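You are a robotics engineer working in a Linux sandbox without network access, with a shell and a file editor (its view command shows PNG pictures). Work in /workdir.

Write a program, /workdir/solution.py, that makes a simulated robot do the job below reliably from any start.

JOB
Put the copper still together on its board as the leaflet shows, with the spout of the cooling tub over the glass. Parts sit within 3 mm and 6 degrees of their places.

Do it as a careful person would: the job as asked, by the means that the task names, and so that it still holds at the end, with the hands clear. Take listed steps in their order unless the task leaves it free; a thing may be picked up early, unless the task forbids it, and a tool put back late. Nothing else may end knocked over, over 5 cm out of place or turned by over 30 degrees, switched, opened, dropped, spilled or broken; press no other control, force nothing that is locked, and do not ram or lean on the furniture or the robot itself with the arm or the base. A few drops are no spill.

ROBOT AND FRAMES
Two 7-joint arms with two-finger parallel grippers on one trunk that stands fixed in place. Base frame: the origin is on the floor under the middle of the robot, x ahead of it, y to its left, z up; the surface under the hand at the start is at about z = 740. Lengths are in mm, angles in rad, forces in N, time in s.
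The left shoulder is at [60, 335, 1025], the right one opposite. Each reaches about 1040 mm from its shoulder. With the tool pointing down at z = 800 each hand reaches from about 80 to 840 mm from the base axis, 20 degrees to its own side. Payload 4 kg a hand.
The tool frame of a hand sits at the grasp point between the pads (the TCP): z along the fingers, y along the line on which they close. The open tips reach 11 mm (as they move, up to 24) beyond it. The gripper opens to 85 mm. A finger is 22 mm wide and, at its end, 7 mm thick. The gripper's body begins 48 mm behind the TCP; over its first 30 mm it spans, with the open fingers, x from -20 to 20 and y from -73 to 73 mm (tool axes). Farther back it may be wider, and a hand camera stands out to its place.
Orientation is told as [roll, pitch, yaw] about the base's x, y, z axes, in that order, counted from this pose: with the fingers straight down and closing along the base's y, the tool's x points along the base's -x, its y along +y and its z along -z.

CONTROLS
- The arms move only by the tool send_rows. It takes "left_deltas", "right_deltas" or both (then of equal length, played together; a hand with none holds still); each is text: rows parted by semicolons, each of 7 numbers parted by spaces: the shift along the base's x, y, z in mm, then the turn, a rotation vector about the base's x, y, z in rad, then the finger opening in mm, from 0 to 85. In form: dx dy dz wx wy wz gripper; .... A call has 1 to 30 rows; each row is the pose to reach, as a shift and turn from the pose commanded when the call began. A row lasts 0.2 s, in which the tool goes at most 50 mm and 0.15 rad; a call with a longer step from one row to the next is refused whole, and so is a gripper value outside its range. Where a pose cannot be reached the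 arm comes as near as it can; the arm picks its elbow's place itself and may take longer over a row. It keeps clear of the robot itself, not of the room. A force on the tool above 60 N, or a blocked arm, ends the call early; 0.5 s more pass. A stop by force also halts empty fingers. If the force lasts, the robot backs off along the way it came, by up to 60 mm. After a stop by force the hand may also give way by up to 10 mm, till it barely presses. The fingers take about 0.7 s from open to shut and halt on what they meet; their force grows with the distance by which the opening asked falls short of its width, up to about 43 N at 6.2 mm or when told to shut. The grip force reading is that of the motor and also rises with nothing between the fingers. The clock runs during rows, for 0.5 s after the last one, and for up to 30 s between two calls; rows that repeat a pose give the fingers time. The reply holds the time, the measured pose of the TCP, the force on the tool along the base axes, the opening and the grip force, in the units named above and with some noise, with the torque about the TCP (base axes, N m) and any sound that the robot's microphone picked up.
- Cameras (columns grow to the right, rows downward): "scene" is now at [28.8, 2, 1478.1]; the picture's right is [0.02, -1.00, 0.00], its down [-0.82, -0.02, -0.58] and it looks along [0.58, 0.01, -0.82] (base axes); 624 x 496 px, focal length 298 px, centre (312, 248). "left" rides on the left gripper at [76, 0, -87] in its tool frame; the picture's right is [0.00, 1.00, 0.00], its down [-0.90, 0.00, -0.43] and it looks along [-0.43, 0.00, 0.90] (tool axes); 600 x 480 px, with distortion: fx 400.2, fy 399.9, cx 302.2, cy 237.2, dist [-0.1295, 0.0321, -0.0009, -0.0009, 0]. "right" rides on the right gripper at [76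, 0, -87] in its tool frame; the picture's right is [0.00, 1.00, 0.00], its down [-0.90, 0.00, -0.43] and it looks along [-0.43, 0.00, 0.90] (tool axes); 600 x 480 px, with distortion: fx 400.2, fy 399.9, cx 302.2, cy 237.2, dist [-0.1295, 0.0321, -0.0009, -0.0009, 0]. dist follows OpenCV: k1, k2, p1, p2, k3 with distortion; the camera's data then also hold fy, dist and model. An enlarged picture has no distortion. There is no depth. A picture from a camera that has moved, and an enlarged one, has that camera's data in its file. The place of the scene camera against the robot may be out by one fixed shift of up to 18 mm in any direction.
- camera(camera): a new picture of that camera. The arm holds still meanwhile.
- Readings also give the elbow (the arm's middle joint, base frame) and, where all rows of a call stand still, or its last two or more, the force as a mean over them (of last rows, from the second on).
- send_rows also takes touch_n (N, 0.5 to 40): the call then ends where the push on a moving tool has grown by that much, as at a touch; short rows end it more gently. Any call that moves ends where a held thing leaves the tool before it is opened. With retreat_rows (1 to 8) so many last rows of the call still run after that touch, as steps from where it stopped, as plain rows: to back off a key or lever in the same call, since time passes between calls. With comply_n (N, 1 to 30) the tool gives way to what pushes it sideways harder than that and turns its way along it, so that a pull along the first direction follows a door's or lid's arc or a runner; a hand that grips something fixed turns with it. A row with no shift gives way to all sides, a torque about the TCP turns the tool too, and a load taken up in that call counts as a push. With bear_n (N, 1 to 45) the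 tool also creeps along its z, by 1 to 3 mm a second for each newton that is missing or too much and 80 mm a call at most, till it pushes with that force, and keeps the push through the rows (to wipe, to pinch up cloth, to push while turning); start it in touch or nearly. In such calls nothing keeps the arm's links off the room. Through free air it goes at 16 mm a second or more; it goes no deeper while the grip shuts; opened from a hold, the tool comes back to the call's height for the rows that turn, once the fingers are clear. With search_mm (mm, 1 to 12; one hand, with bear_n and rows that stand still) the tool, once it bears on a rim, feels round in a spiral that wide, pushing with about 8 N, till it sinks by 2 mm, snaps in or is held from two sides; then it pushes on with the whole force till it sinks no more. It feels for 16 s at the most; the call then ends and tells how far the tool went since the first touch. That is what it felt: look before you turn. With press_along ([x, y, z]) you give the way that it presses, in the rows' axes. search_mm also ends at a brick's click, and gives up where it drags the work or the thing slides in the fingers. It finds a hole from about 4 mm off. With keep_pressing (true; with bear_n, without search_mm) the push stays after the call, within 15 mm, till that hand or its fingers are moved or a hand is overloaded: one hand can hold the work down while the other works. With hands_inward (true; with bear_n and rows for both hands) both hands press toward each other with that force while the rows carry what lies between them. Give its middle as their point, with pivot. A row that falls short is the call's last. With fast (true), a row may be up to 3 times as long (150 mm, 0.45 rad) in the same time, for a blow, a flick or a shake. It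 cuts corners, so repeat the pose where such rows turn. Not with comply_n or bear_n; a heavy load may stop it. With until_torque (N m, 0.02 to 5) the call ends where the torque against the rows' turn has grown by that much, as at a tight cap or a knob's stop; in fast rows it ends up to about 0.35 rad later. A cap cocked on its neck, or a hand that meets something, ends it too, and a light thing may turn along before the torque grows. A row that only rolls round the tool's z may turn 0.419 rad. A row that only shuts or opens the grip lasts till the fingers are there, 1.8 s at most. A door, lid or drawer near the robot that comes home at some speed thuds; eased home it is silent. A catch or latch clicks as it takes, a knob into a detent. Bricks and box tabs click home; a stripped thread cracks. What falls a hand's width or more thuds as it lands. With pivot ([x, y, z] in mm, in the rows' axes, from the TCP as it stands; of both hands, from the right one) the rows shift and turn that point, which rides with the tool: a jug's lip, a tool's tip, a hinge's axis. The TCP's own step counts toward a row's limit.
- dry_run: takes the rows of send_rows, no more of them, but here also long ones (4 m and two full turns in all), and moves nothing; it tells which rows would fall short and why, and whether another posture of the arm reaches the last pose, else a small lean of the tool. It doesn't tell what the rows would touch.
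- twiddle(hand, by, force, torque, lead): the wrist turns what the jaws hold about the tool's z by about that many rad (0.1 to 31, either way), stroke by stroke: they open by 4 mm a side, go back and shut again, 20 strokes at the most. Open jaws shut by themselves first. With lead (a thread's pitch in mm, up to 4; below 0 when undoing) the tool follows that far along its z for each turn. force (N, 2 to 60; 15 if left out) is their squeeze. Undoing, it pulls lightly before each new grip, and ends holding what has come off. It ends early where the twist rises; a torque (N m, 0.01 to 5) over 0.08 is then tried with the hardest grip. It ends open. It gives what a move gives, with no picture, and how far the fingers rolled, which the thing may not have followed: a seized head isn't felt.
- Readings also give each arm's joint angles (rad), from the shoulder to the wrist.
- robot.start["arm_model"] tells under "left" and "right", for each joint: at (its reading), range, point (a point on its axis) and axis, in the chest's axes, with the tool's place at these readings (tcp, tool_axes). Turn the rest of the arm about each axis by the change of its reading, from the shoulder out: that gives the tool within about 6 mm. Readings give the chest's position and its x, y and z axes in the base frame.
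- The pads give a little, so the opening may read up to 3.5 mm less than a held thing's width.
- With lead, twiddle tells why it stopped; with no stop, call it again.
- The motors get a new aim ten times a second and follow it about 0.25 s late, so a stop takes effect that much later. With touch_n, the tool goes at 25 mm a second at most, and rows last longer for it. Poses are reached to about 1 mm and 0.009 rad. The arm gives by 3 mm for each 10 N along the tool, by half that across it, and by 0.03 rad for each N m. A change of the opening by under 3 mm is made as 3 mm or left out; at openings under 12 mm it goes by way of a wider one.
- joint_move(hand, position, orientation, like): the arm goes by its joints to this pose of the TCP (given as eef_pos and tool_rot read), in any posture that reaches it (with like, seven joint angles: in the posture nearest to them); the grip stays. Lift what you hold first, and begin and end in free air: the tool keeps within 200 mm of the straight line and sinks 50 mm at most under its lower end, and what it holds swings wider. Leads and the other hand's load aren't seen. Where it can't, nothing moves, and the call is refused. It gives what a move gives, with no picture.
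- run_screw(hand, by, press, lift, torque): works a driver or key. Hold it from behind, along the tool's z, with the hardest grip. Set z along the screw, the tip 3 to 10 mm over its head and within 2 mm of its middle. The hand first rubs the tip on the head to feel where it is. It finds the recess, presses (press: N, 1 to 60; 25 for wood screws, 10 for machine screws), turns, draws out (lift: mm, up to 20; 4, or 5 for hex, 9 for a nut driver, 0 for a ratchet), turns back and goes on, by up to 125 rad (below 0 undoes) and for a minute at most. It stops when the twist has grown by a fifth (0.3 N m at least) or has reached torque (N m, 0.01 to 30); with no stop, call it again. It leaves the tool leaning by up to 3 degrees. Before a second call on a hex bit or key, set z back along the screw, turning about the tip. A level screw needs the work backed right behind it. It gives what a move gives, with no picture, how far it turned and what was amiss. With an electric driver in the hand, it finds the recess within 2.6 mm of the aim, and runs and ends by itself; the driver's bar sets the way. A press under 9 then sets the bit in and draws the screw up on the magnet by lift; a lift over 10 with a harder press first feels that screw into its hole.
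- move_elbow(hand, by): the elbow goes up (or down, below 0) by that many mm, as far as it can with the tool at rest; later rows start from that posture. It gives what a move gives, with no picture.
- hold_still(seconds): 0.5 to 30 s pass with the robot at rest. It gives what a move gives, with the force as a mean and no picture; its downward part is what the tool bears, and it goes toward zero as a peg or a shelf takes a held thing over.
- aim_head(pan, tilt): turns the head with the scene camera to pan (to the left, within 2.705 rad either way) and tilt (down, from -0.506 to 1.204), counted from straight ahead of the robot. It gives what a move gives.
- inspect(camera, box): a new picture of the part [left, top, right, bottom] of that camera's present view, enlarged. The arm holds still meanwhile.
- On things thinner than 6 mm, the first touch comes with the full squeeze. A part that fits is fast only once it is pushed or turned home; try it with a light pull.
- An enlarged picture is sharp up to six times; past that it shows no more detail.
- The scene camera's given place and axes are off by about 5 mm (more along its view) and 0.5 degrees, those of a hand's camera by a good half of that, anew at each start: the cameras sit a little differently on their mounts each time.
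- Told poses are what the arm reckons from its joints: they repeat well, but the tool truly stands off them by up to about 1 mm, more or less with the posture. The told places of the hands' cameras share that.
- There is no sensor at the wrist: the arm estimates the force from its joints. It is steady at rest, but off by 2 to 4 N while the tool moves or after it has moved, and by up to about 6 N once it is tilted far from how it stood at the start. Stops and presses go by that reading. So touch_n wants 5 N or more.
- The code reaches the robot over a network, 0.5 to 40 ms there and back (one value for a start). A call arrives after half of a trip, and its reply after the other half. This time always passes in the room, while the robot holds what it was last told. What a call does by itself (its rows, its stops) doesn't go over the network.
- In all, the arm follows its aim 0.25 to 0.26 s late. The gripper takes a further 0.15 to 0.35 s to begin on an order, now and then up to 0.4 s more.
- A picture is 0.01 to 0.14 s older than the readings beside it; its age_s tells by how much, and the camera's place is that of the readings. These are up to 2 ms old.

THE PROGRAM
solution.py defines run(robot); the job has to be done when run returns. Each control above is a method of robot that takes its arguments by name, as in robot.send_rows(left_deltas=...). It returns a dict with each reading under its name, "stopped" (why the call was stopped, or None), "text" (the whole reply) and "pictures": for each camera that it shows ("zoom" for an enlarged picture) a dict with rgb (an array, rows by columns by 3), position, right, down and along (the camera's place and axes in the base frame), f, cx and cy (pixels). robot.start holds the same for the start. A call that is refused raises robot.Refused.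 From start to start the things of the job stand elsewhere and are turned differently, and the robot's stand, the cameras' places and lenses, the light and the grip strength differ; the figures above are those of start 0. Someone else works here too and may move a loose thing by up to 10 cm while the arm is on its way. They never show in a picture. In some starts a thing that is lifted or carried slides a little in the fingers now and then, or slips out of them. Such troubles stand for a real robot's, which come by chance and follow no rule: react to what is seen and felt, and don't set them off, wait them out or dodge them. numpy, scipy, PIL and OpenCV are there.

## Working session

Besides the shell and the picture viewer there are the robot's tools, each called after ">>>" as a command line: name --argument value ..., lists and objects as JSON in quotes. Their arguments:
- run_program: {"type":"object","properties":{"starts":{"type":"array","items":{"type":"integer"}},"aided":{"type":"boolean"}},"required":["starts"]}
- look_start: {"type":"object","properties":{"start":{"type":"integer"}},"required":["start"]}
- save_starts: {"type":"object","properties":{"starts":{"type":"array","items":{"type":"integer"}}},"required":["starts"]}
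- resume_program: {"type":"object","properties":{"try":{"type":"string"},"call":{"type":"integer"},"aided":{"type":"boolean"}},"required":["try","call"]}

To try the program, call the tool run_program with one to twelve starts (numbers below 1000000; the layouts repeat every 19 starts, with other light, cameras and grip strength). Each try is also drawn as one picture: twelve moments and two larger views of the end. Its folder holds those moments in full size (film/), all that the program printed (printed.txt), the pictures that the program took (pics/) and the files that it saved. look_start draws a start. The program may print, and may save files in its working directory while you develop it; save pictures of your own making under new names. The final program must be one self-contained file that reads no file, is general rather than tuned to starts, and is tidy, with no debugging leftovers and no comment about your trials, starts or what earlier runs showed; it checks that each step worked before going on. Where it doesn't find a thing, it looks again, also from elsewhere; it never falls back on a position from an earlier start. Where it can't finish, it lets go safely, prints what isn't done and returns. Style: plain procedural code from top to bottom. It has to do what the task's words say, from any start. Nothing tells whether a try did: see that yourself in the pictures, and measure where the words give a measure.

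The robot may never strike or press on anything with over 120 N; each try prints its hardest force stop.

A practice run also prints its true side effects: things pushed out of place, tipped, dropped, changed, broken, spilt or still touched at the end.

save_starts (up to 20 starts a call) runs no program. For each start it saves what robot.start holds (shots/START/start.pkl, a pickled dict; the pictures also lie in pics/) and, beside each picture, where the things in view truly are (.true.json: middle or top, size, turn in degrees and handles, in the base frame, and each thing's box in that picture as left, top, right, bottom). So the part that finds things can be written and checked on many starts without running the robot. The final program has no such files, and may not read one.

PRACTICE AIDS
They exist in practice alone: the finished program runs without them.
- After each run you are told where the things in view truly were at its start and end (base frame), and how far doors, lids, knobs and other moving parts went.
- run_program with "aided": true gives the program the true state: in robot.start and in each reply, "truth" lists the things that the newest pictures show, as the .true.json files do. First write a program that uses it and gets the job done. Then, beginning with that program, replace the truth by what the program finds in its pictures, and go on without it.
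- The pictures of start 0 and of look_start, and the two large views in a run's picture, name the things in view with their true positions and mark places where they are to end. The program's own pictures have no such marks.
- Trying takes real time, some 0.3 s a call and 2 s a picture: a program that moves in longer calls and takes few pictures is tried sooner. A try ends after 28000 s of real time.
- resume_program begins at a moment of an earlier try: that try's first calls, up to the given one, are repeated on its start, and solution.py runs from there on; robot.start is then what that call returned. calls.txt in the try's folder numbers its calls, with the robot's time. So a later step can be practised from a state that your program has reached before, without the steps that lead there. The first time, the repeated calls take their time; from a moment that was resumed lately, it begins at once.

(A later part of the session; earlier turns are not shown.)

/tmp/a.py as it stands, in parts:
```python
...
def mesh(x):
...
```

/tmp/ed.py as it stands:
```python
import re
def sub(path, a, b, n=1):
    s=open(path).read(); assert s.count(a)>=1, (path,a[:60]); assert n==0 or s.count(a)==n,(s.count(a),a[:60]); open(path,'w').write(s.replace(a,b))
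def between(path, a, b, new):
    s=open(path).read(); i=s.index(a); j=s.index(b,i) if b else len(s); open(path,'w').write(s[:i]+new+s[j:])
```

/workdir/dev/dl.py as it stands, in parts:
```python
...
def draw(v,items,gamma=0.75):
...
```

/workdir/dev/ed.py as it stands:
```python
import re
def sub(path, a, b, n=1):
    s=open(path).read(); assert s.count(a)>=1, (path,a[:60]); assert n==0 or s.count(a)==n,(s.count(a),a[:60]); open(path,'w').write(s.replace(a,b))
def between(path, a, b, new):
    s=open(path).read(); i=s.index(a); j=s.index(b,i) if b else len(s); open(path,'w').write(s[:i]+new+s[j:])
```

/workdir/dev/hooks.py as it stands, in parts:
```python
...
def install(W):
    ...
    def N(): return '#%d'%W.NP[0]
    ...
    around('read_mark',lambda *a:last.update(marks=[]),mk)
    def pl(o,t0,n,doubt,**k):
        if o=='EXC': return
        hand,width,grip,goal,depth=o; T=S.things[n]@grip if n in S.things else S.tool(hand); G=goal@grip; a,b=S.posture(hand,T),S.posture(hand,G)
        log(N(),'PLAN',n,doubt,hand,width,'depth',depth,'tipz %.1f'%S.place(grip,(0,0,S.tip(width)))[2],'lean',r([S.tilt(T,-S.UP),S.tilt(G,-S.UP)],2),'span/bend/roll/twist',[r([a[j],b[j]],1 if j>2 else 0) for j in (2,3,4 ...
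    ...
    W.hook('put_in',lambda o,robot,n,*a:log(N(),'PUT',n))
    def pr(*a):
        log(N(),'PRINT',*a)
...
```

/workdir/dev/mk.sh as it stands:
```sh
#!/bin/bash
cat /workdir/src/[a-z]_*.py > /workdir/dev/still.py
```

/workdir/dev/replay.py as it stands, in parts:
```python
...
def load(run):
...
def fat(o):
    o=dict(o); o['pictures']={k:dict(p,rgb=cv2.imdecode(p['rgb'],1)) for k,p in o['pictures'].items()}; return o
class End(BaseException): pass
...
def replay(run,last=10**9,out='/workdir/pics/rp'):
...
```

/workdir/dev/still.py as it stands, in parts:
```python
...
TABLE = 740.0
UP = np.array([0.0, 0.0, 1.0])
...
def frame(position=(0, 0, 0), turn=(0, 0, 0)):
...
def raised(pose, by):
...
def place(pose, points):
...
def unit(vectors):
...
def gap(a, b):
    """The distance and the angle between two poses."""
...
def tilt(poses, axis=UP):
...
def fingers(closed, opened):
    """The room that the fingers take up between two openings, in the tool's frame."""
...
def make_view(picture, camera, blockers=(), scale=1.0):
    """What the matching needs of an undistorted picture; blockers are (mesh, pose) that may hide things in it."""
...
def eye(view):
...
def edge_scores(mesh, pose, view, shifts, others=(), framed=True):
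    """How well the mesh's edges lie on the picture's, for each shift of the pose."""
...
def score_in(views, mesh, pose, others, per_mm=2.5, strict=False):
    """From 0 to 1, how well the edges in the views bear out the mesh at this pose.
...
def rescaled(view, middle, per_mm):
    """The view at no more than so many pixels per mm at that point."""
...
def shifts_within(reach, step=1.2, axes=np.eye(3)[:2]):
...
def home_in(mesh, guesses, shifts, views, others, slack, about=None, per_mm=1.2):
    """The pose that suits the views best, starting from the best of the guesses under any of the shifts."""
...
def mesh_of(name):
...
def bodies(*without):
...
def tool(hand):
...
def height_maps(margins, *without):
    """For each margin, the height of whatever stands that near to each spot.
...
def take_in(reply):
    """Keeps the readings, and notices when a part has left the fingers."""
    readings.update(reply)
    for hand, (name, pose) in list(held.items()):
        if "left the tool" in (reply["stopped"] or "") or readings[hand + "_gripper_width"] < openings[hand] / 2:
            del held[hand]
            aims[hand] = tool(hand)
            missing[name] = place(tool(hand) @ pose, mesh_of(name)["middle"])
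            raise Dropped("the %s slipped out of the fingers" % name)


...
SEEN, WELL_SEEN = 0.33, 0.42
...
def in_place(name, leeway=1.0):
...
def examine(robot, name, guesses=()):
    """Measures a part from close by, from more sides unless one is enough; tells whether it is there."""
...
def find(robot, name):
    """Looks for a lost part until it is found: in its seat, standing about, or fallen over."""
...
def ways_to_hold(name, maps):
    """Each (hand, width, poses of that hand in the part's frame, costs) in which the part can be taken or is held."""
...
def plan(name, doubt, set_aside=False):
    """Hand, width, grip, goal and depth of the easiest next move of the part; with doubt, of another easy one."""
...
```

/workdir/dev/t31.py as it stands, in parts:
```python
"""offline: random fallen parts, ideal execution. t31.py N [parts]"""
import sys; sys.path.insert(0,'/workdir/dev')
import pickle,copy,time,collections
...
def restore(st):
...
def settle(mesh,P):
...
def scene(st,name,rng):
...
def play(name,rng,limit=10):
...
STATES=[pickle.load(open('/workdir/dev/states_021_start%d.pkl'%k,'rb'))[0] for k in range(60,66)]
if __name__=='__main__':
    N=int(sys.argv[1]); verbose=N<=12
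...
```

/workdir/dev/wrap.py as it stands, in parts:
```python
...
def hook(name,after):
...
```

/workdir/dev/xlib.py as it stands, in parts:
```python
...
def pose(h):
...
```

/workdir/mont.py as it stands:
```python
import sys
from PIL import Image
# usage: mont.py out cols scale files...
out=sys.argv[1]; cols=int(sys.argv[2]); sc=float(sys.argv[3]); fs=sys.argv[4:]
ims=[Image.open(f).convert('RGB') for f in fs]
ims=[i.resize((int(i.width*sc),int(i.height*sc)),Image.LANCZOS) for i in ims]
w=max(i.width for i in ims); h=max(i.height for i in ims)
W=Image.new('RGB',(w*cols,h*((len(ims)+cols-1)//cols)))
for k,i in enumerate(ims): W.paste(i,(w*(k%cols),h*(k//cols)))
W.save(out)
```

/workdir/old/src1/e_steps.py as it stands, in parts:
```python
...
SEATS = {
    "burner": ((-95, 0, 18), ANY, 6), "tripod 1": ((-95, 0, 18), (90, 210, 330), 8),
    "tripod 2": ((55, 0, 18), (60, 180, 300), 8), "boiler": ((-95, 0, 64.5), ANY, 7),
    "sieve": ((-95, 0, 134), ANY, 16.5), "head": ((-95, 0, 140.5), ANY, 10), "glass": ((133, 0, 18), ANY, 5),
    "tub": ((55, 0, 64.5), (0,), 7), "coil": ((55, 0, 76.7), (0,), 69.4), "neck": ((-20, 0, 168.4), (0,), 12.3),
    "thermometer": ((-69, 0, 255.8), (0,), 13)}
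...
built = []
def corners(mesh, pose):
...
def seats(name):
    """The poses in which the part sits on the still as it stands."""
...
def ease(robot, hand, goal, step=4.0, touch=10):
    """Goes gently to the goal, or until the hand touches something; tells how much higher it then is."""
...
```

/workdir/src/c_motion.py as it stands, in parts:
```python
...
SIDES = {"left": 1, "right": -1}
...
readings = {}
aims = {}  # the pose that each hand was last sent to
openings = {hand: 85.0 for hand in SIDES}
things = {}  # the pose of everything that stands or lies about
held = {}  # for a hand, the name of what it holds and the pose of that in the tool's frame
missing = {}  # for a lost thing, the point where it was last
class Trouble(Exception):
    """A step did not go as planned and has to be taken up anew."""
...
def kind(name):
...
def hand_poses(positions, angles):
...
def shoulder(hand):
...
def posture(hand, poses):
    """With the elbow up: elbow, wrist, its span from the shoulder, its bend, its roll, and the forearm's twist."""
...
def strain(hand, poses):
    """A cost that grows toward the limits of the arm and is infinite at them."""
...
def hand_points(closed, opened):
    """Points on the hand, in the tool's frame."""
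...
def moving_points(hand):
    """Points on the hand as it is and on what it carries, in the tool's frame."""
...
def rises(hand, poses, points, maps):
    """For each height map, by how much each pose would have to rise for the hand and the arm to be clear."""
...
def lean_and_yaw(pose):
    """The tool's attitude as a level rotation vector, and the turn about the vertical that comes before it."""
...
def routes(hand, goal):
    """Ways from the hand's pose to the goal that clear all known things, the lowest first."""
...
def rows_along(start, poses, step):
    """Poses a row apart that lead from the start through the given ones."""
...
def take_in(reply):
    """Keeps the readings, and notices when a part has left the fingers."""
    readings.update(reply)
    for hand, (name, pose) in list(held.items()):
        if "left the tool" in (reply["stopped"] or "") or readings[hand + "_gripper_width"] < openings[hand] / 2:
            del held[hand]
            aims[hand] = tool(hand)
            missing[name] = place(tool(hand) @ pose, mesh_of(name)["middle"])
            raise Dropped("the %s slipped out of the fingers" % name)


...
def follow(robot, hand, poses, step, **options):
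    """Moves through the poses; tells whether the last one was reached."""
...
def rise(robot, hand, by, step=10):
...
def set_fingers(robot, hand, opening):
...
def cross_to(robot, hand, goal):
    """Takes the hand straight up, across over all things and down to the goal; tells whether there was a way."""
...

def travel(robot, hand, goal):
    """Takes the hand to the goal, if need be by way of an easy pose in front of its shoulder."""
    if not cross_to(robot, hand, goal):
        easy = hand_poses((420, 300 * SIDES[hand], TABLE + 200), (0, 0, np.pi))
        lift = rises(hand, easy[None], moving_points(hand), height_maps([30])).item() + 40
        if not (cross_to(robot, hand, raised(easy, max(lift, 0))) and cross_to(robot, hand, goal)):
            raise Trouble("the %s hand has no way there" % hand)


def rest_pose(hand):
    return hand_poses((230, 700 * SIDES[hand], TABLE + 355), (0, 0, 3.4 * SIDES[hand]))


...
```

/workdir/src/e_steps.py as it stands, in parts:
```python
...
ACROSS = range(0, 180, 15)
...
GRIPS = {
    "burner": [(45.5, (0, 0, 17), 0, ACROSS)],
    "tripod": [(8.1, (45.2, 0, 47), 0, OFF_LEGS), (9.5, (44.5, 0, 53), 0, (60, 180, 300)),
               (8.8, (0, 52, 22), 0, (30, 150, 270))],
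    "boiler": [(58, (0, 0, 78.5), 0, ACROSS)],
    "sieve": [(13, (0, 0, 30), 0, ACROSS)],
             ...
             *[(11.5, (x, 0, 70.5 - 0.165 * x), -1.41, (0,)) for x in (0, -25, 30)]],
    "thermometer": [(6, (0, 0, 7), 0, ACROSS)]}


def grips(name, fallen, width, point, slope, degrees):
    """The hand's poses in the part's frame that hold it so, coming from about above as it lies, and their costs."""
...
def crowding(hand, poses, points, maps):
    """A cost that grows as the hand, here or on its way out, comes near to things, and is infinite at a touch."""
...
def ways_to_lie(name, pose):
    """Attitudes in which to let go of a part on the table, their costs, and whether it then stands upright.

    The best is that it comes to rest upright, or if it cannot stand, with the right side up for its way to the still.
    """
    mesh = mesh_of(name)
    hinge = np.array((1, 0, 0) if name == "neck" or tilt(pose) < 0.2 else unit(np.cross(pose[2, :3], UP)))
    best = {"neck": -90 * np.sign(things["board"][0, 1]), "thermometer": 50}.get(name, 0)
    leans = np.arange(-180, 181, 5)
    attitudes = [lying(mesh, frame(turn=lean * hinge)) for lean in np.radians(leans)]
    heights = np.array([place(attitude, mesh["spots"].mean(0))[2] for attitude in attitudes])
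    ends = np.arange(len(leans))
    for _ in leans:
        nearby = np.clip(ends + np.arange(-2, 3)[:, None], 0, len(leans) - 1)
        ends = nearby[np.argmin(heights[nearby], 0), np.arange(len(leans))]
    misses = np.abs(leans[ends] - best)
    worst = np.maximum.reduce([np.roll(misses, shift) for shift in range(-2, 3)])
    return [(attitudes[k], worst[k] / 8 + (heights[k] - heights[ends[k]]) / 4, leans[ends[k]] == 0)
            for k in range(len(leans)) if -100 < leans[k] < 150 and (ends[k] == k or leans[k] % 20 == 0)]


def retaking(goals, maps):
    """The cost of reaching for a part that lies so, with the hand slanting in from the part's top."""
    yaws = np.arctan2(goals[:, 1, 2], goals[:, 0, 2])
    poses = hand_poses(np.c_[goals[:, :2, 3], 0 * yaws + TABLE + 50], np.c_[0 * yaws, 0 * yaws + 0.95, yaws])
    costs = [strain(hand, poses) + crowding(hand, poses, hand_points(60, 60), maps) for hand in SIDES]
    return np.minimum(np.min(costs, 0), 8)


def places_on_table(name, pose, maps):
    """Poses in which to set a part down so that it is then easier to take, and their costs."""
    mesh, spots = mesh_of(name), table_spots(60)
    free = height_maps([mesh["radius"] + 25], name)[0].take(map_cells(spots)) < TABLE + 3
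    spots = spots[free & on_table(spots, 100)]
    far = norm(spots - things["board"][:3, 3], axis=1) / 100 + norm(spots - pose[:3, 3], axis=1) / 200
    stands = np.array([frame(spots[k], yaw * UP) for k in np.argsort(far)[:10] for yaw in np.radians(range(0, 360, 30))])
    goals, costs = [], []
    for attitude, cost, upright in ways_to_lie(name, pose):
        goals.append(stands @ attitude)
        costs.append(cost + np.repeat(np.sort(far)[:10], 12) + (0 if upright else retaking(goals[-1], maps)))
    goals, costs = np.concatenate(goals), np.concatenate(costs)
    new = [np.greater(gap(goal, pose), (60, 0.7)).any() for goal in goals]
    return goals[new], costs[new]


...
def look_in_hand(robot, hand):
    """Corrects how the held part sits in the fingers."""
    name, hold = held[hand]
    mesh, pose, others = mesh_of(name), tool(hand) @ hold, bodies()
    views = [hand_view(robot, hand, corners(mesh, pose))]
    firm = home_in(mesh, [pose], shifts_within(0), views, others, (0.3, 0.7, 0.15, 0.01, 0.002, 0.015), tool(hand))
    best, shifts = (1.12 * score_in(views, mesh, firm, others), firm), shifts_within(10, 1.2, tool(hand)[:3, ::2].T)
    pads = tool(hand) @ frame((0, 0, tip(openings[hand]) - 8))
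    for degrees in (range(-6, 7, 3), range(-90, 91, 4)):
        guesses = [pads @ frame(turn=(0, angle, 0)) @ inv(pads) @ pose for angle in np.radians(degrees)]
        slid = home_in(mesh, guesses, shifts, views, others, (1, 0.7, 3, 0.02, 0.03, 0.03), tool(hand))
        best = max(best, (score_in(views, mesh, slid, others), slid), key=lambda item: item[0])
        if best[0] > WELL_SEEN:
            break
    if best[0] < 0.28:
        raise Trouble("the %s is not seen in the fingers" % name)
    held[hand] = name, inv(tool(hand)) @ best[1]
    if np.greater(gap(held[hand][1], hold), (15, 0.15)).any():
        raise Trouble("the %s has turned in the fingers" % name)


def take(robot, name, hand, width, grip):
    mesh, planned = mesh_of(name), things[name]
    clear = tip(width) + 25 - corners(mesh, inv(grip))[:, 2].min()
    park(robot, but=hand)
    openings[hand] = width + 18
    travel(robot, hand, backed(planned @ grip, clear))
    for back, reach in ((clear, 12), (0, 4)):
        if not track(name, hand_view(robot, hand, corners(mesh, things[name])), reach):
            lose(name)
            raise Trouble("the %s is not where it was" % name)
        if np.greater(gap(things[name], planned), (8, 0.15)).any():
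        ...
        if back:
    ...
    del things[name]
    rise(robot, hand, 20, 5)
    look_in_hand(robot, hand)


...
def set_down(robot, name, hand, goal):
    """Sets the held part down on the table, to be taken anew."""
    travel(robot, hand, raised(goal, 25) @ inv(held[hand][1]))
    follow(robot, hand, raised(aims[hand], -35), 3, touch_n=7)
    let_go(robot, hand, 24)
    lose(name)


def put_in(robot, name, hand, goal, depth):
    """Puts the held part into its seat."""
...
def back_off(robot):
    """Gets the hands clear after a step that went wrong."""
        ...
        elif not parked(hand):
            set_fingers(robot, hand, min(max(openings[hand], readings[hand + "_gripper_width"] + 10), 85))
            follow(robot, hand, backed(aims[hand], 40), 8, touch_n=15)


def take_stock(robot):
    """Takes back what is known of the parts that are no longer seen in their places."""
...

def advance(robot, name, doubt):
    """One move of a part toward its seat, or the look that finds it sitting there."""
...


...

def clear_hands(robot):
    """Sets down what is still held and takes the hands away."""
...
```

```bash
cd /workdir && cat > dev/t32.py <<'E'
"""top views of harness cases: t32.py out name k..."""
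import sys; sys.path.insert(0,'/workdir/dev')
from t31 import *
def top(name,move=None):
    c=place(S.things[name],mesh_of(name)['middle']); im=np.full((440,440,3),90,np.uint8)
    items=[(mesh_of(n),P,(0,0,255) if n==name else None) for n,P in S.things.items()]
    pts=np.vstack([np.c_[place(P,m['spots']),np.full(len(m['spots']),col is not None)] for m,P,col in items]); pts=pts[np.argsort(pts[:,2])]
    for x,y,z,f in pts:
        u,v=int(220-(y-c[1])*1.1),int(220-(x-c[0])*1.1)
        if 0<=u<440 and 0<=v<440: g=int(np.clip(110+(z-740)*0.8,0,255)); cv2.circle(im,(u,v),2,(0,0,255) if f else (g,g,g),-1)
    return im
if __name__=='__main__':
    ims=[]
    for a in sys.argv[2:]:
        name,k=a.split(':'); k=int(k); scene(STATES[k%6],name,np.random.default_rng(k)); im=top(name); cv2.putText(im,a,(4,16),0,0.55,(0,255,255),2); ims.append(im)
    ims+=[ims[0]*0]*(-len(ims)%4)
    cv2.imwrite(sys.argv[1],np.vstack([np.hstack(ims[i:i+4]) for i in range(0,len(ims),4)]))
E
export OMP_NUM_THREADS=1; python dev/t32.py pics/a.png neck:0 neck:1 neck:10 neck:12 neck:17 neck:18 thermometer:3 burner:10; python - <<'E'
import sys; sys.path.insert(0,'dev')
from t31 import *
rng=np.random.default_rng(4); scene(STATES[4],'neck',rng)
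hand,width,grip,goal,depth=plan('neck',0); S.things['neck']=frame(np.r_[place(goal,mesh_of('neck')['middle'])[:2],TABLE])@settle(mesh_of('neck'),goal)[0]
P=S.things['neck']; print(P, S.things['board'])
maps=height_maps((2,6,12,20),'neck')
for h,w,holds,c in ways_to_hold('neck',maps):
    if len(c):
        up=np.degrees(np.arctan2(holds[:,1,2],-holds[:,2,2])); k=np.argsort(np.abs(up))[:6]
        print(h,w,len(c),c.min().round(1),up[k].round(),c[k].round(1),holds[k,2,0].round(1))
E
```

```text
[[   1.     -0.01   -0.    650.01]
 [  -0.     -0.03    1.   -150.18]
 [  -0.01   -1.     -0.03  750.5 ]
 [   0.      0.      0.      1.  ]] [[   0.01   -1.      0.    449.39]
 [   1.      0.01    0.   -119.89]
 [  -0.      0.      1.    740.  ]
 [   0.      0.      0.      1.  ]]
left 15.8 10 6.1 [80. 80. 90. 90. 90. 90.] [14.7 14.1  6.1  7.9  9.2  7.4] [ 1. -1. -1. -1.  1.  1.]
right 15.8 10 6.1 [80. 80. 90. 90. 90. 90.] [14.1 15.6  7.1  8.9  7.9  6.1] [ 1. -1. -1. -1.  1.  1.]
left 15.8 13 7.3 [30. 30. 40. 80. 80. 90.] [17.9 21.6 14.5 15.3 15.9  9.1] [-0.5 -0.5 -0.6 -1.   1.  -1. ]
right 15.8 22 7.3 [80. 80. 90. 90. 90. 90.] [16.9 15.3 10.1  8.3  7.3  9.1] [-1.  1. -1. -1.  1.  1.]
right 11.5 24 9.7 [90. 90. 90. 90. 90. 90.] [12.2 10.4 14.1 12.3 10.8 12.6] [ 1.  1.  1.  1. -1. -1.]
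left 11.5 22 9.6 [85. 85. 87. 87. 87. 87.] [13.2 17.4 15.  19.  18.7 16. ] [-0.1 -0.1  0.2  0.2  0.2 -0.2]
right 11.5 36 7.7 [85. 85. 87. 87. 87. 87.] [16.8 12.6 17.2 13.1 16.8 11.4] [-0.1 -0.1  0.2  0.2  0.2 -0.2]
left 11.5 19 10.3 [87. 87. 87. 88. 88. 88.] [12.1 16.3 16.7 18.  20.2 18.8] [-0.2 -0.2 -0.2  0.2  0.2  0.2]
right 11.5 25 8.4 [87. 87. 87. 88. 88. 88.] [12.1 16.3 16.7 16.3 18.8 18.5] [-0.2 -0.2 -0.2  0.2  0.2  0.2]
left 11.5 19 12.2 [82. 85. 85. 85. 85. 87.] [17.6 17.3 19.5 13.9 18.2 20.5] [-0.1  0.1  0.1 -0.1 -0.1  0.2]
right 11.5 31 9.4 [82. 85. 85. 85. 85. 87.] [16.3 15.9 18.1 13.8 18.  14.4] [-0.1  0.1  0.1 -0.1 -0.1  0.2]
```

View /workdir/pics/a.png

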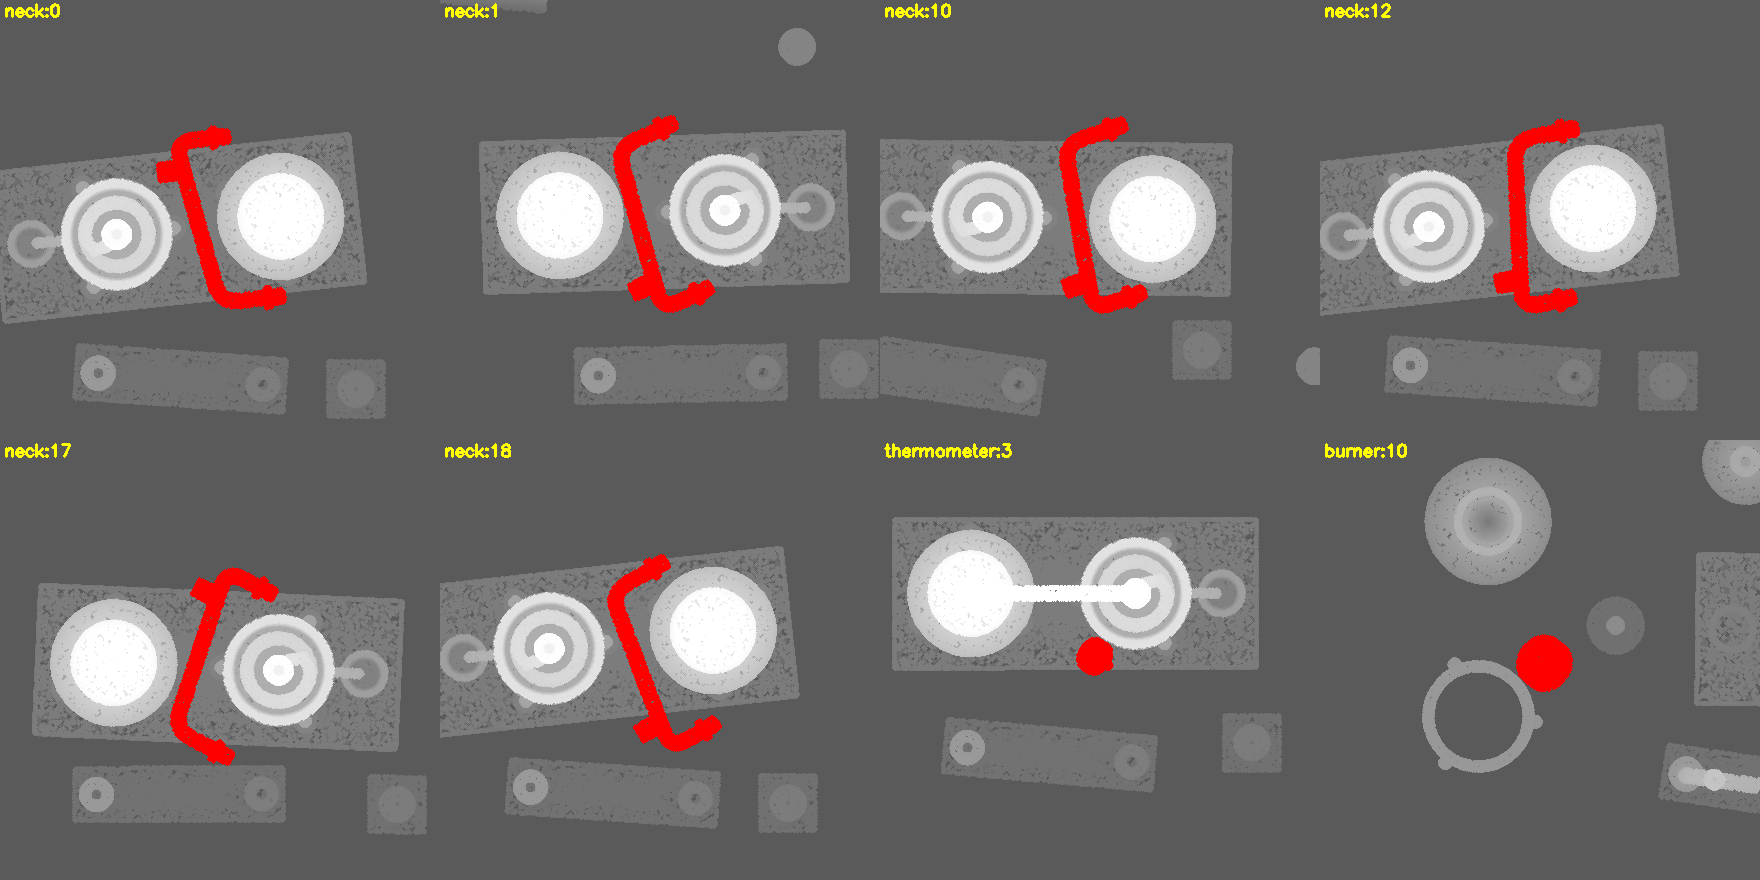

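```bash
cd /workdir && export OMP_NUM_THREADS=1 && cat runs/02[01]*/log.txt runs/01[78]*/log.txt | grep inhand | awk '{n=$3; s=$4; if(n=="tripod"){s=$5}; if(n!="") print n,s}' | sort -k1,1 -k2,2n | awk '{a[$1]=a[$1]" "$2; c[$1]++} END{for(k in a) print k,c[k],substr(a[k],1,60)}'
cat > dev/t33.py <<'E'
"""pickle the in-hand views of a run (no replay of the logic): t33.py RUN CALL"""
import sys; sys.path.insert(0,'/workdir/dev')
from t31 import *
import replay
def view_at(run,n,st):
    rec=replay.load(run); restore(st)
    S.readings.update({k:v for k,v in rec[n-1][2].items() if k!='pictures'})
    hand=rec[n][1]['camera']; w=round(S.readings[hand+'_gripper_width'])
    v=make_view(replay.fat(rec[n][2])['pictures']['zoom'],hand,[(fingers(max(w-1,0),w+2),tool(hand))])
    return v,hand,rec[n][2].get('truth')
if __name__=='__main__':
    sts=pickle.load(open('/workdir/dev/states_021_start62.pkl','rb')); st=[s for s in sts if s['n']==489][0]
    v,hand,tr=view_at('021_start62',494,st); name,hold=S.held[hand]; mesh=mesh_of(name); pose=tool(hand)@hold; others=bodies()
    t=[t for t in tr if 'glass' in t['name']][0]; print(t)
    pads=tool(hand)@frame((0,0,tip(S.openings[hand])-8)); shifts=shifts_within(10,1.2,tool(hand)[:3,::2].T); ims=[]
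    for d in range(-48,49,12):
        g=[pads@frame(turn=(0,a,0))@inv(pads)@pose for a in np.radians([d-4,d,d+4])]
        P=home_in(mesh,g,shifts,[v],others,(1,0.7,3,0.02,0.03,0.03),tool(hand))
        c=rescaled(v,pose[:3,3],1.2)
        print(d,'%.2f'%score_in([v],mesh,P,others),'%.2f'%score_in([v],mesh,P,others,strict=True),'coarse %.2f'%max(edge_scores(mesh,x,c,shifts,others).max() for x in g),'tilt %.0f'%np.degrees(tilt(P)),place(P,mesh['middle'])-t['centre']); ims.append(cv2.resize(draw(v,[(mesh,P)]),(400,320))[...,::-1])
    cv2.imwrite('/workdir/pics/a.png',np.vstack([np.hstack(ims[i:i+3]) for i in (0,3,6)]))
E
python dev/t33.py
```

```text
sieve 48  0.55 0.56 0.59 0.59 0.60 0.60 0.61 0.61 0.62 0.62 0.62 0.62
tub 41  0.35 0.35 0.37 0.49 0.56 0.57 0.61 0.61 0.62 0.62 0.63 0.65
thermometer 37  0.22 0.26 0.26 0.31 0.36 0.40 0.43 0.49 0.49 0.52 0.53 0.53
tripod 102  0.38 0.43 0.44 0.44 0.44 0.45 0.48 0.48 0.50 0.51 0.52 0.54
glass 51  0.26 0.28 0.33 0.40 0.41 0.45 0.46 0.47 0.47 0.50 0.52 0.52
neck 36  0.37 0.38 0.48 0.52 0.60 0.61 0.63 0.64 0.66 0.66 0.68 0.68
burner 49  0.56 0.61 0.61 0.61 0.62 0.62 0.63 0.63 0.63 0.64 0.64 0.64
head 41  0.60 0.65 0.66 0.66 0.68 0.68 0.69 0.71 0.71 0.71 0.72 0.72
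coil 42  0.36 0.38 0.47 0.47 0.50 0.50 0.51 0.53 0.53 0.53 0.54 0.55
boiler 48  0.49 0.53 0.54 0.55 0.56 0.56 0.58 0.58 0.59 0.59 0.60 0.60
{'name': 'tasting glass', 'centre': [472.0, -35.0, 801.0], 'size': [40.0, 40.0, 44.0], 'yaw': -2.0, 'tilt': 36, 'foot_top_z': [768.0, 833.0]}
-48 0.31 0.29 coarse 0.33 tilt 45 [2.   1.52 1.94]
-36 0.39 0.33 coarse 0.37 tilt 33 [ 2.34 -5.88  1.44]
-24 0.34 0.28 coarse 0.35 tilt 29 [  2.64 -14.03   2.83]
-12 0.26 0.18 coarse 0.31 tilt 13 [  3.42 -15.64   3.9 ]
0 0.30 0.31 coarse 0.34 tilt 4 [  2.87 -15.34  14.76]
12 0.25 0.21 coarse 0.46 tilt 16 [  4.76 -24.17  12.35]
24 0.28 0.23 coarse 0.38 tilt 28 [  2.81 -22.86   8.81]
36 0.26 0.21 coarse 0.39 tilt 32 [  2.55 -22.77   7.83]
48 0.32 0.14 coarse 0.40 tilt 44 [  3.14 -25.78   5.34]
```

View /workdir/pics/a.png

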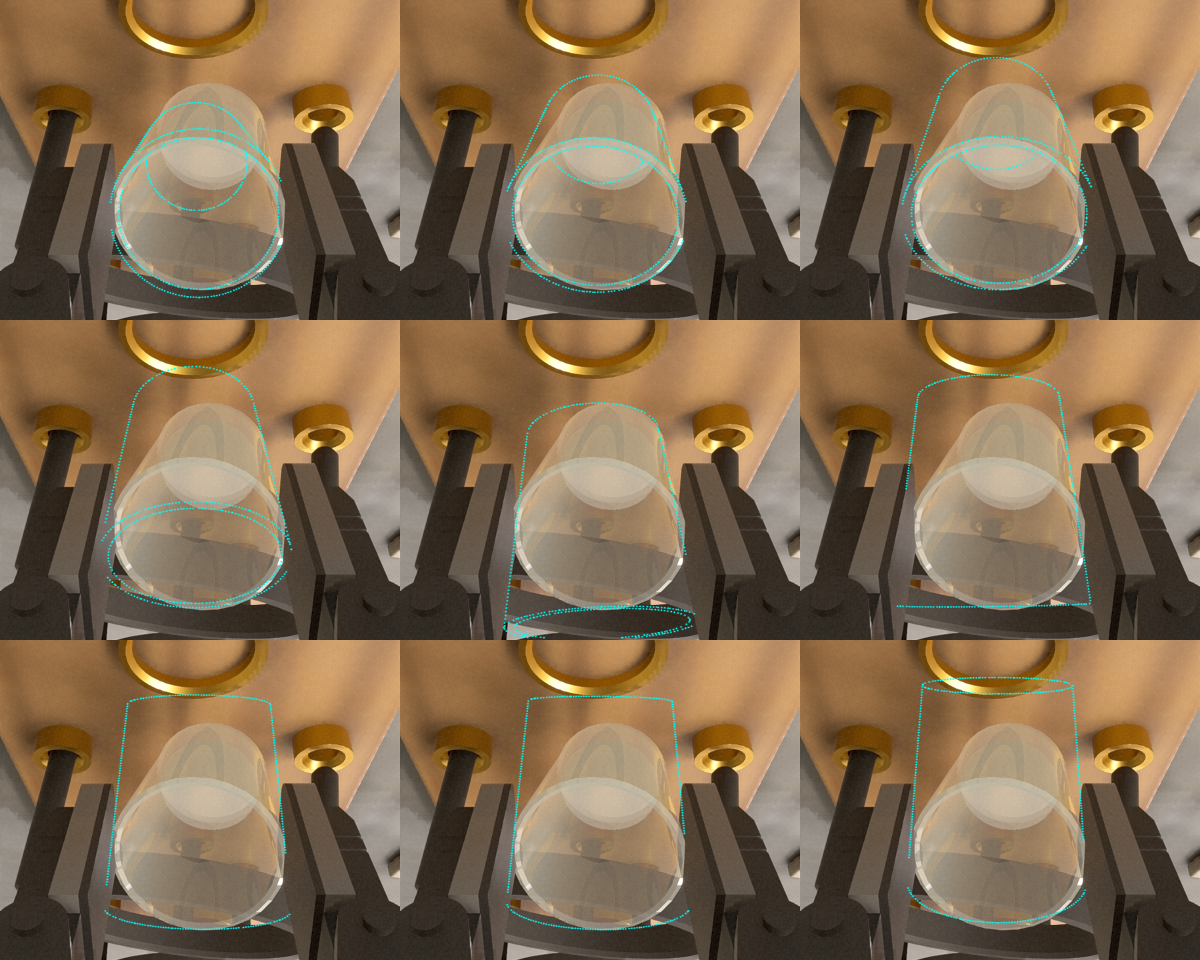

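```bash
cd /workdir && grep -E "inhand (thermometer|glass|tub|coil|neck|tripod .) 0\.([0-3])" runs/02[01]*/log.txt runs/01[78]*/log.txt | cut -c6-170
```

```text
020_start54/log.txt:#441 inhand neck 0.38 change ([-0.2, -1.8, -0.2], [-0.5, 0.1, 0.5]) ([-1.1, -0.1, 0.0], -0.0)
020_start58/log.txt:#463 inhand coil 0.38 change ([-0.0, -0.2, 0.7], [0.0, -0.1, -0.0]) ([0.1, 0.1, 0.5], -0.0)
021_start62/log.txt:#494 inhand glass 0.26 change ([-7.3, 1.7, -9.4], [1.2, 5.5, -2.6]) ('TILT 36/6 mid', [2.8, -19.5, 15.2])
021_start63/log.txt:#1066 inhand neck 0.37 change ([0.2, -1.4, -0.4], [-0.4, 0.2, 0.3]) ([-0.8, 0.3, -0.0], -0.0)
017_start45/log.txt:#277 inhand glass 0.28 change ([-0.7, 0.1, -0.3], [0.2, -0.1, 0.0]) pose ([451.9, 12.0, 783.2], [0.1, 0.1, 74.2]) ([0.9, -1.0, 0.2], -136.0)
017_start45/log.txt:#312 inhand tub 0.37 change ([0.1, -0.7, -0.2], [0.1, 0.1, -0.2]) pose ([451.9, -66.2, 831.9], [-0.1, 0.1, 89.5]) ([-0.1, -0.7, 0.9], -1.0)
017_start45/log.txt:#415 inhand thermometer 0.31 change ([-0.8, 0.0, 0.0], [-0.1, 0.1, 0.2]) pose ([450.1, -190.8, 1029.0], [-0.2, -0.1, 88.7]) ([1.1, -0.8, 2.0], -0
017_start46/log.txt:#147 inhand tripod 2 0.38 change ([-2.5, -0.3, 1.7], [0.4, -0.2, -2.5]) pose ([448.3, -51.2, 783.7], [-0.6, -0.5, 89.0]) ([0.3, 0.4, 1.7], -1.0)
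017_start46/log.txt:#416 inhand thermometer 0.22 change ([0.0, 0.0, 0.0], [0.0, 0.0, -0.0]) pose ([456.9, 70.7, 1028.2], [-0.3, 0.3, -94.0]) ([-0.1, -0.3, 1.2], 2.0)
017_start46/log.txt:#421 inhand thermometer 0.26 change ([0.4, -0.9, 0.2], [-0.1, 0.1, 0.1]) pose ([456.9, 70.7, 1028.7], [0.2, 0.2, -94.1]) ([-1.1, -0.3, 0.7], 2.0)
017_start47/log.txt:#305 inhand tub 0.35 change ([0.0, -1.0, -0.1], [-0.3, 0.1, -0.2]) pose ([511.1, -524.0, 759.4], [0.4, -0.2, -73.1]) ([-0.9, -0.9, 0.4], -0.0)
017_start47/log.txt:#309 inhand tub 0.35 change ([0.0, -0.2, -0.1], [-0.0, 0.0, -0.0]) pose ([412.1, -68.9, 831.6], [-0.0, -0.0, -89.0]) ([-0.7, -0.4, 0.6], 0.0)
017_start48/log.txt:#406 inhand thermometer 0.26 change ([-0.1, -0.1, -0.2], [0.3, -0.1, -0.0]) pose ([445.2, 202.3, 1028.2], [0.1, 0.1, -87.5]) ([-0.8, 1.3, 0.2], -
018_start49/log.txt:#511 inhand thermometer 0.36 change ([1.1, -1.5, 0.0], [-0.6, 0.1, -0.0]) ([-1.1, 0.7, 0.6], -0.0)
018_start54/log.txt:#308 inhand glass 0.33 change ([-0.0, -2.8, -0.1], [1.1, 0.1, -0.1]) ([-2.5, 1.0, 0.2], 117.0)
018_start54/log.txt:#406 inhand coil 0.36 change ([0.4, -2.0, -0.5], [0.8, -0.0, -0.2]) ([-4.0, 1.1, 0.6], 34.0)
```

```bash
cd /workdir && cat > /tmp/e2.py <<'E'
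import sys; sys.path.insert(0,'/workdir/dev')
from ed import *
p='/workdir/src/e_steps.py'
sub(p,'worst[k] / 8 +','worst[k] / 5 +')
between(p,'def retaking','def places_on_table','''def retaking(name, goals, maps):
    """The cost of reaching for a part that lies so, with the hand slanting in from the part's top."""
    spots = place(goals[:, None], GRIPS[kind(name)][0][1] * UP)[:, 0] * (1 - UP) + (TABLE + 50) * UP
    yaws = np.arctan2(goals[:, 1, 2], goals[:, 0, 2])
    poses = hand_poses(spots, np.outer(yaws, UP) + (0, 0.95, 0))
    costs = [strain(hand, poses) + crowding(hand, poses, hand_points(60, 60), maps) for hand in SIDES]
    return np.minimum(np.min(costs, 0), 10)


''')
sub(p,'spots = place(goals[:, None], GRIPS[kind(name)][0][1] * UP)[:, 0] * (1 - UP)','spots = (goals @ frame(GRIPS[kind(name)][-1][1]))[:, :3, 3] * (1 - UP)')
sub(p,'retaking(goals[-1], maps)','retaking(name, goals[-1], maps)')
between(p,'    for degrees in (range(-6, 7, 3)','    if best[0] < 0.28','''    for swing in sorted(range(-84, 85, 12), key=abs):
        guesses = [pads @ frame(turn=(0, angle, 0)) @ inv(pads) @ pose for angle in np.radians(swing + np.r_[-6:7:3])]
        slack = (2, 1.5, 4, 0.06, 0.06, 0.06) if swing else (1, 0.7, 3, 0.02, 0.03, 0.03)
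        slid = home_in(mesh, guesses, shifts, views, others, slack, pads if swing else tool(hand))
        score = score_in(views, mesh, slid, others) * (0.85 if swing else 1)
        best = max(best, (score, slid), key=lambda item: item[0])
        if best[0] > WELL_SEEN:
            break
''')
sub(p,'''    travel(robot, hand, raised(goal, 25) @ inv(held[hand][1]))
    follow(robot, hand, raised(aims[hand], -35), 3, touch_n=7)
''','''    travel(robot, hand, raised(goal, 50) @ inv(held[hand][1]))
    follow(robot, hand, raised(aims[hand], -80), 4, touch_n=7)
''')
sub(p,'''    rise(robot, hand, 20, 5)
    look_in_hand(robot, hand)
''','''    draw_out(robot, hand)
    rise(robot, hand, 20, 5)
    look_in_hand(robot, hand)
''')
sub(p,'def take(robot','''def draw_out(robot, hand):
    """Slides a part that has just been gripped out from under whatever hangs over it."""
    name, hold = held[hand]
    points = corners(mesh_of(name), tool(hand) @ hold)
    roofs = np.vstack([place(pose, mesh["spots"][mesh["normals"][mesh["spot_quads"]] @ pose[2, :3] < -0.4])
                       for mesh, pose in bodies()])
    roofs = KDTree(roofs[roofs[:, 2] > points[:, 2].min() + 15, :2])
    for shift in sorted(shifts_within(60, 5), key=norm):
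        if roofs.query((points + shift)[:, :2], distance_upper_bound=5)[0].min() > 2.5:
            if shift.any():
                follow(robot, hand, frame(shift + 4 * unit(shift) + UP) @ aims[hand], 4, touch_n=12)
            return


def take(robot''')
between(p,'def advance','def clear_hands','''def advance(robot, name, doubt, set_aside):
    """One move of a part toward its seat, or the look that finds it sitting there."""
    if not held:
        if name not in missing:
            examine(robot, name)
        for lost in list(missing):
            find(robot, lost)
        if in_place(name, 1 + max(placings[name] - 1, 0) / 4):
            built.append(name)
            return
        if SEATS[name][3] in built:
            raise Trouble("the %s is under the %s" % (name, SEATS[name][3]))
        take(robot, name, *plan(name, doubt)[:3])
    hand, _, _, goal, depth = plan(name, doubt, set_aside)
    if depth:
        put_in(robot, name, hand, goal, depth)
        placings[name] += 1
    else:
        set_down(robot, name, hand, goal)


def assemble(robot):
    ends = [seats(name)[0] for name in ("tripod 1", "tripod 2")]
    if "tripod 1" in things and "tripod 2" in things:
        things["tripod 1"], things["tripod 2"] = sorted(
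            (things["tripod 1"], things["tripod 2"]), key=lambda pose: gap(pose, ends[0])[0] - gap(pose, ends[1])[0])
    turns, mishap, tries_in_hand = dict.fromkeys(SEATS, 0), None, 0
    while len(built) < len(SEATS):
        try:
            tries_in_hand = tries_in_hand + 1 if held else 0
            name = next(name for name in SEATS if name not in built)
            turns[name] += 1
            if turns[name] > 24:
                return
            if mishap:
                back_off(robot)
            if isinstance(mishap, Dropped):
                take_stock(robot)
            else:
                advance(robot, name, min(max(turns[name] - 3, 0), 12), tries_in_hand > 2)
                if len(built) == len(SEATS):
                    take_stock(robot)
            mishap = None
        except (Trouble, robot.Refused) as trouble:
            print("Trying again:", trouble)
            mishap = trouble


''')
sub(p,'''    "thermometer": [(6, (0, 0, 7), 0, ACROSS)]}
''','''    "thermometer": [(6, (0, 0, 7), 0, ACROSS)]}

placings = dict.fromkeys(SEATS, 0)
''')
sub(p,'''            set_fingers(robot, hand, min(max(openings[hand], readings[hand + "_gripper_width"] + 10), 85))
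''','''            set_fingers(robot, hand, openings[hand])
''')
p='/workdir/src/c_motion.py'
between(p,'def travel','def rest_pose','''def ease(robot, hand):
    """Moves a hand that may stand at the limits of its arm a short and free way back into their middle."""
    start = aims[hand]
    upright = hand_poses(start[:3, 3], lean_and_yaw(start) * UP)
    ends = np.array([frame(shift) @ between(start, upright, share / max(tilt(start, -UP), 0.3))
                     for shift in shifts_within(50, 25, np.eye(3)) for share in (0, 0.15, 0.3)])
    points, maps = moving_points(hand), height_maps([2])
    allowed = max(rises(hand, start[None], points, maps).item() + 0.5, -3)
    costs = strain(hand, ends) + norm(ends[:, :3, 3] - start[:3, 3] - 30 * UP, axis=1) / 50
    for k in np.argsort(costs)[:np.isfinite(costs).sum()]:
        if rises(hand, rows_along(start, ends[k][None], 8), points, maps).max() < allowed:
            follow(robot, hand, ends[k], 5, touch_n=12)
            return


def travel(robot, hand, goal):
    """Takes the hand to the goal, if need be by way of an easy pose in front of its shoulder."""
    if cross_to(robot, hand, goal):
        return
    easy = hand_poses((420, 300 * SIDES[hand], TABLE + 200), (0, 0, np.pi))
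    easy = raised(easy, max(rises(hand, easy[None], moving_points(hand), height_maps([30])).item() + 40, 0))
    for _ in range(3):
        if cross_to(robot, hand, easy):
            break
        ease(robot, hand)
    if not cross_to(robot, hand, goal):
        raise Trouble("the %s hand has no way there" % hand)


''')
sub('/workdir/dev/hooks.py',"def pl(o,t0,n,doubt,**k):","def pl(o,t0,n,doubt,*a,**k):")
sub('/workdir/dev/hooks.py',"    def pr(*a):","    W.hook('ease',lambda o,robot,h:log(N(),'EASE',h,W.pz(S.aims[h])))\n    def pr(*a):")
E
python /tmp/e2.py && dev/mk.sh && export OMP_NUM_THREADS=1 && grep -n "openings\[" src/*.py | cut -c1-150 && cat > /tmp/t.py <<'E'
import sys; sys.path.insert(0,'/workdir/dev')
from t33 import *
sts=pickle.load(open('/workdir/dev/states_021_start62.pkl','rb')); st=[s for s in sts if s['n']==489][0]
v,hand,tr=view_at('021_start62',494,st); S.hand_view=lambda *a:v
t0=time.time()
try: look_in_hand(None,hand)
except Trouble as t: print(t)
P=tool(hand)@S.held[hand][1]; print(np.degrees(tilt(P)),place(P,mesh_of('glass')['middle']),score_in([v],mesh_of('glass'),P,bodies()),time.time()-t0)
st=[s for s in sts if s['what']=='travel'][0]; restore(st)
def fo(robot,hand,P,*a,**k): print(P[:3,3]-S.aims[hand][:3,3],tilt(P,-UP),posture(hand,P)[2:]); S.aims[hand]=P
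S.follow=fo
print(posture('left',S.aims['left'])[2:],len(routes('left',rest_pose('left')))); ease(None,'left'); print(len(routes('left',rest_pose('left'))))
for k,n in ((61,533),(65,622),(64,290)):
    st=[s for s in pickle.load(open('/workdir/dev/states_021_start%d.pkl'%k,'rb')) if s['n']==n][0]; restore(st)
    print(k,play(st['args'][0],np.random.default_rng(0)))
E
python /tmp/t.py;  python dev/t31.py 12 neck thermometer
```

```text
src/c_motion.py:121:    points = hand_points(openings[hand], openings[hand])
src/c_motion.py:210:        if "left the tool" in (reply["stopped"] or "") or readings[hand + "_gripper_width"] < openings[hand] / 2:
src/c_motion.py:219:    opening = 0.0 if hand in held else openings[hand]
src/c_motion.py:241:    openings[hand] = opening
src/e_steps.py:66:    ways = [(hand, openings[hand], inv(pose)[None], np.zeros(1)) for hand, (_, pose) in held.items()]
src/e_steps.py:175:    pads = tool(hand) @ frame((0, 0, tip(openings[hand]) - 8))
src/e_steps.py:209:    openings[hand] = width + 18
src/e_steps.py:228:    openings[hand], held[hand] = width, (name, hold)
src/e_steps.py:238:    set_fingers(robot, hand, min(openings[hand] + by, 85))
src/e_steps.py:277:            set_fingers(robot, hand, openings[hand])
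the glass has turned in the fingers
36.06758829990404 [471.96 -35.62 800.76] 0.6532215464475171 0.9330112934112549
(array(737.69), np.float64(2.1382471263684772), np.float64(-0.7679422736965614), np.float64(0.3742419725477832)) 0
[ 0.  0. 25.] 0.29842235299253084 (array(678.71), np.float64(1.5381350867319423), np.float64(-0.6846077929519977), np.float64(0.17838216459799783))
6
61 (True, ['83', '[11.5 0.05 1.40]'])
65 (False, ['96', 'X'])
64 (False, ['119', 'X'])
   0 neck False [487. -87. 768.] [-0.11  0.99] 91 X
   1 neck False [485. -34. 769.] [-0.42  0.91] 92 X
   2 neck True [455.  18. 768.] [-1.   -0.01] 92 [15.8 0.90 0.70]
   3 neck True [404.  54. 768.] [-0.95 -0.3 ] 91 [15.8 0.89 0.70]
   4 neck True [360. -81. 769.] [-0.95 -0.3 ] 92 [15.8 0.56 1.40] 20>91 [15.8 0.19 1.40]
   5 neck True [277. -20. 767.] [ 0.9  -0.44] 91 [11.5 0.72 0.87]
   6 neck True [453.  64. 768.] [-0.77 -0.63] 91 [15.8 1.24 0.70] 20>91 [15.8 0.19 1.40]
   7 neck True [462. -54. 768.] [-0.8  0.6] 91 [15.8 0.55 1.05]
   8 neck True [462.  32. 768.] [-0.99  0.16] 91 [15.8 0.54 1.40] 20>92 [11.5 0.03 0.00] 90>92 [11.5 0.52 1.49]
   9 neck True [482.  19. 750.] [ 0.96 -0.28] 91 [15.8 0.02 0.00] 90>92 [15.8 0.90 1.05] 20>92 [11.5 0.90 0.70]
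   10 neck False [ 464. -214.  769.] [-0.33  0.94] 92 X
   11 neck True [366. -77. 768.] [-0.49  0.87] 91 [15.8 0.89 1.05] 20>92 [11.5 0.21 1.40]
neck ok 9/12 moves [(1, 4), (2, 3), (3, 2)] 27s
   0 thermometer True [ 399. -238.  741.] [ 0.41 -0.64] 50 [30 0.08 0.87]
   1 thermometer True [ 623. -110.  741.] [-0.61  0.46] 50 [30 0.21 0.70]
   2 thermometer True [577.  74. 741.] [0.66 0.39] 50 [30 0.35 0.52]
   3 thermometer False [348. -82. 759.] [0.42 0.64] 50 X
   4 thermometer True [ 388. -310.  741.] [-0.76  0.1 ] 50 [30 0.34 1.05]
   5 thermometer True [ 418. -333.  741.] [-0.62  0.45] 50 [30 0.70 0.17]
   6 thermometer True [ 480. -297.  755.] [-0.55 -0.83] 89 [30 0.86 0.70]
   7 thermometer True [ 606. -148.  741.] [-0.74 -0.2 ] 50 [30 0.53 0.35]
   8 thermometer True [637.  80. 765.] [0.84 0.36] 115 [30 0.14 0.88] 60>50 [30 0.55 0.35]
   9 thermometer True [ 249. -382.  741.] [0.76 0.08] 50 [30 0.52 0.35]
   10 thermometer True [ 324. -358.  765.] [0.55 0.71] 116 [30 0.28 0.70] 60>50 [30 0.70 0.17]
   11 thermometer True [ 411. -459.  755.] [-0.36  0.93] 90 [30 0.89 0.70]
thermometer ok 11/12 moves [(1, 9), (2, 2)] 14s
```

```bash
cd /workdir && export OMP_NUM_THREADS=1 && python - <<'E'
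import sys; sys.path.insert(0,'/workdir/dev')
from ed import *
sub('src/c_motion.py','''            aims[hand] = tool(hand)
            missing[name]''','''            aims[hand], openings[hand] = tool(hand), openings[hand] + 12
            missing[name]''')
from t32 import *
ims=[]
for k,n in ((61,533),(65,622),(64,290)):
    st=[s for s in pickle.load(open('/workdir/dev/states_021_start%d.pkl'%k,'rb')) if s['n']==n][0]; restore(st); ims.append(top(st['args'][0])); print(S.things[st['args'][0]])
cv2.imwrite('pics/a.png',np.hstack(ims))
E
dev/mk.sh; python dev/pic.py pics/b.png 3 0.75 021_start65:614 021_start65:618 021_start65:622 021_start64:282 021_start64:286 021_start64:290; python mont.py pics/c.png 1 1 pics/a.png pics/b.png 2>/dev/null || python -c "
import cv2,numpy as np
a,b=cv2.imread('pics/a.png'),cv2.imread('pics/b.png'); w=min(a.shape[1],b.shape[1]); cv2.imwrite('pics/c.png',np.vstack([a[:,:w],b[:,:w]]))"
```

```text
[[  0.23   0.12   0.97 329.31]
 [ -0.97   0.05   0.22 -70.47]
 [ -0.02  -0.99   0.13 753.53]
 [  0.     0.     0.     1.  ]]
[[  0.11  -0.11   0.99 289.97]
 [ -0.99   0.04   0.12 -67.42]
 [ -0.05  -0.99  -0.1  761.43]
 [  0.     0.     0.     1.  ]]
[[ -0.75   0.35   0.56 453.09]
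 [  0.66   0.34   0.67 -72.73]
 [  0.04   0.88  -0.48 780.75]
 [  0.     0.     0.     1.  ]]
```

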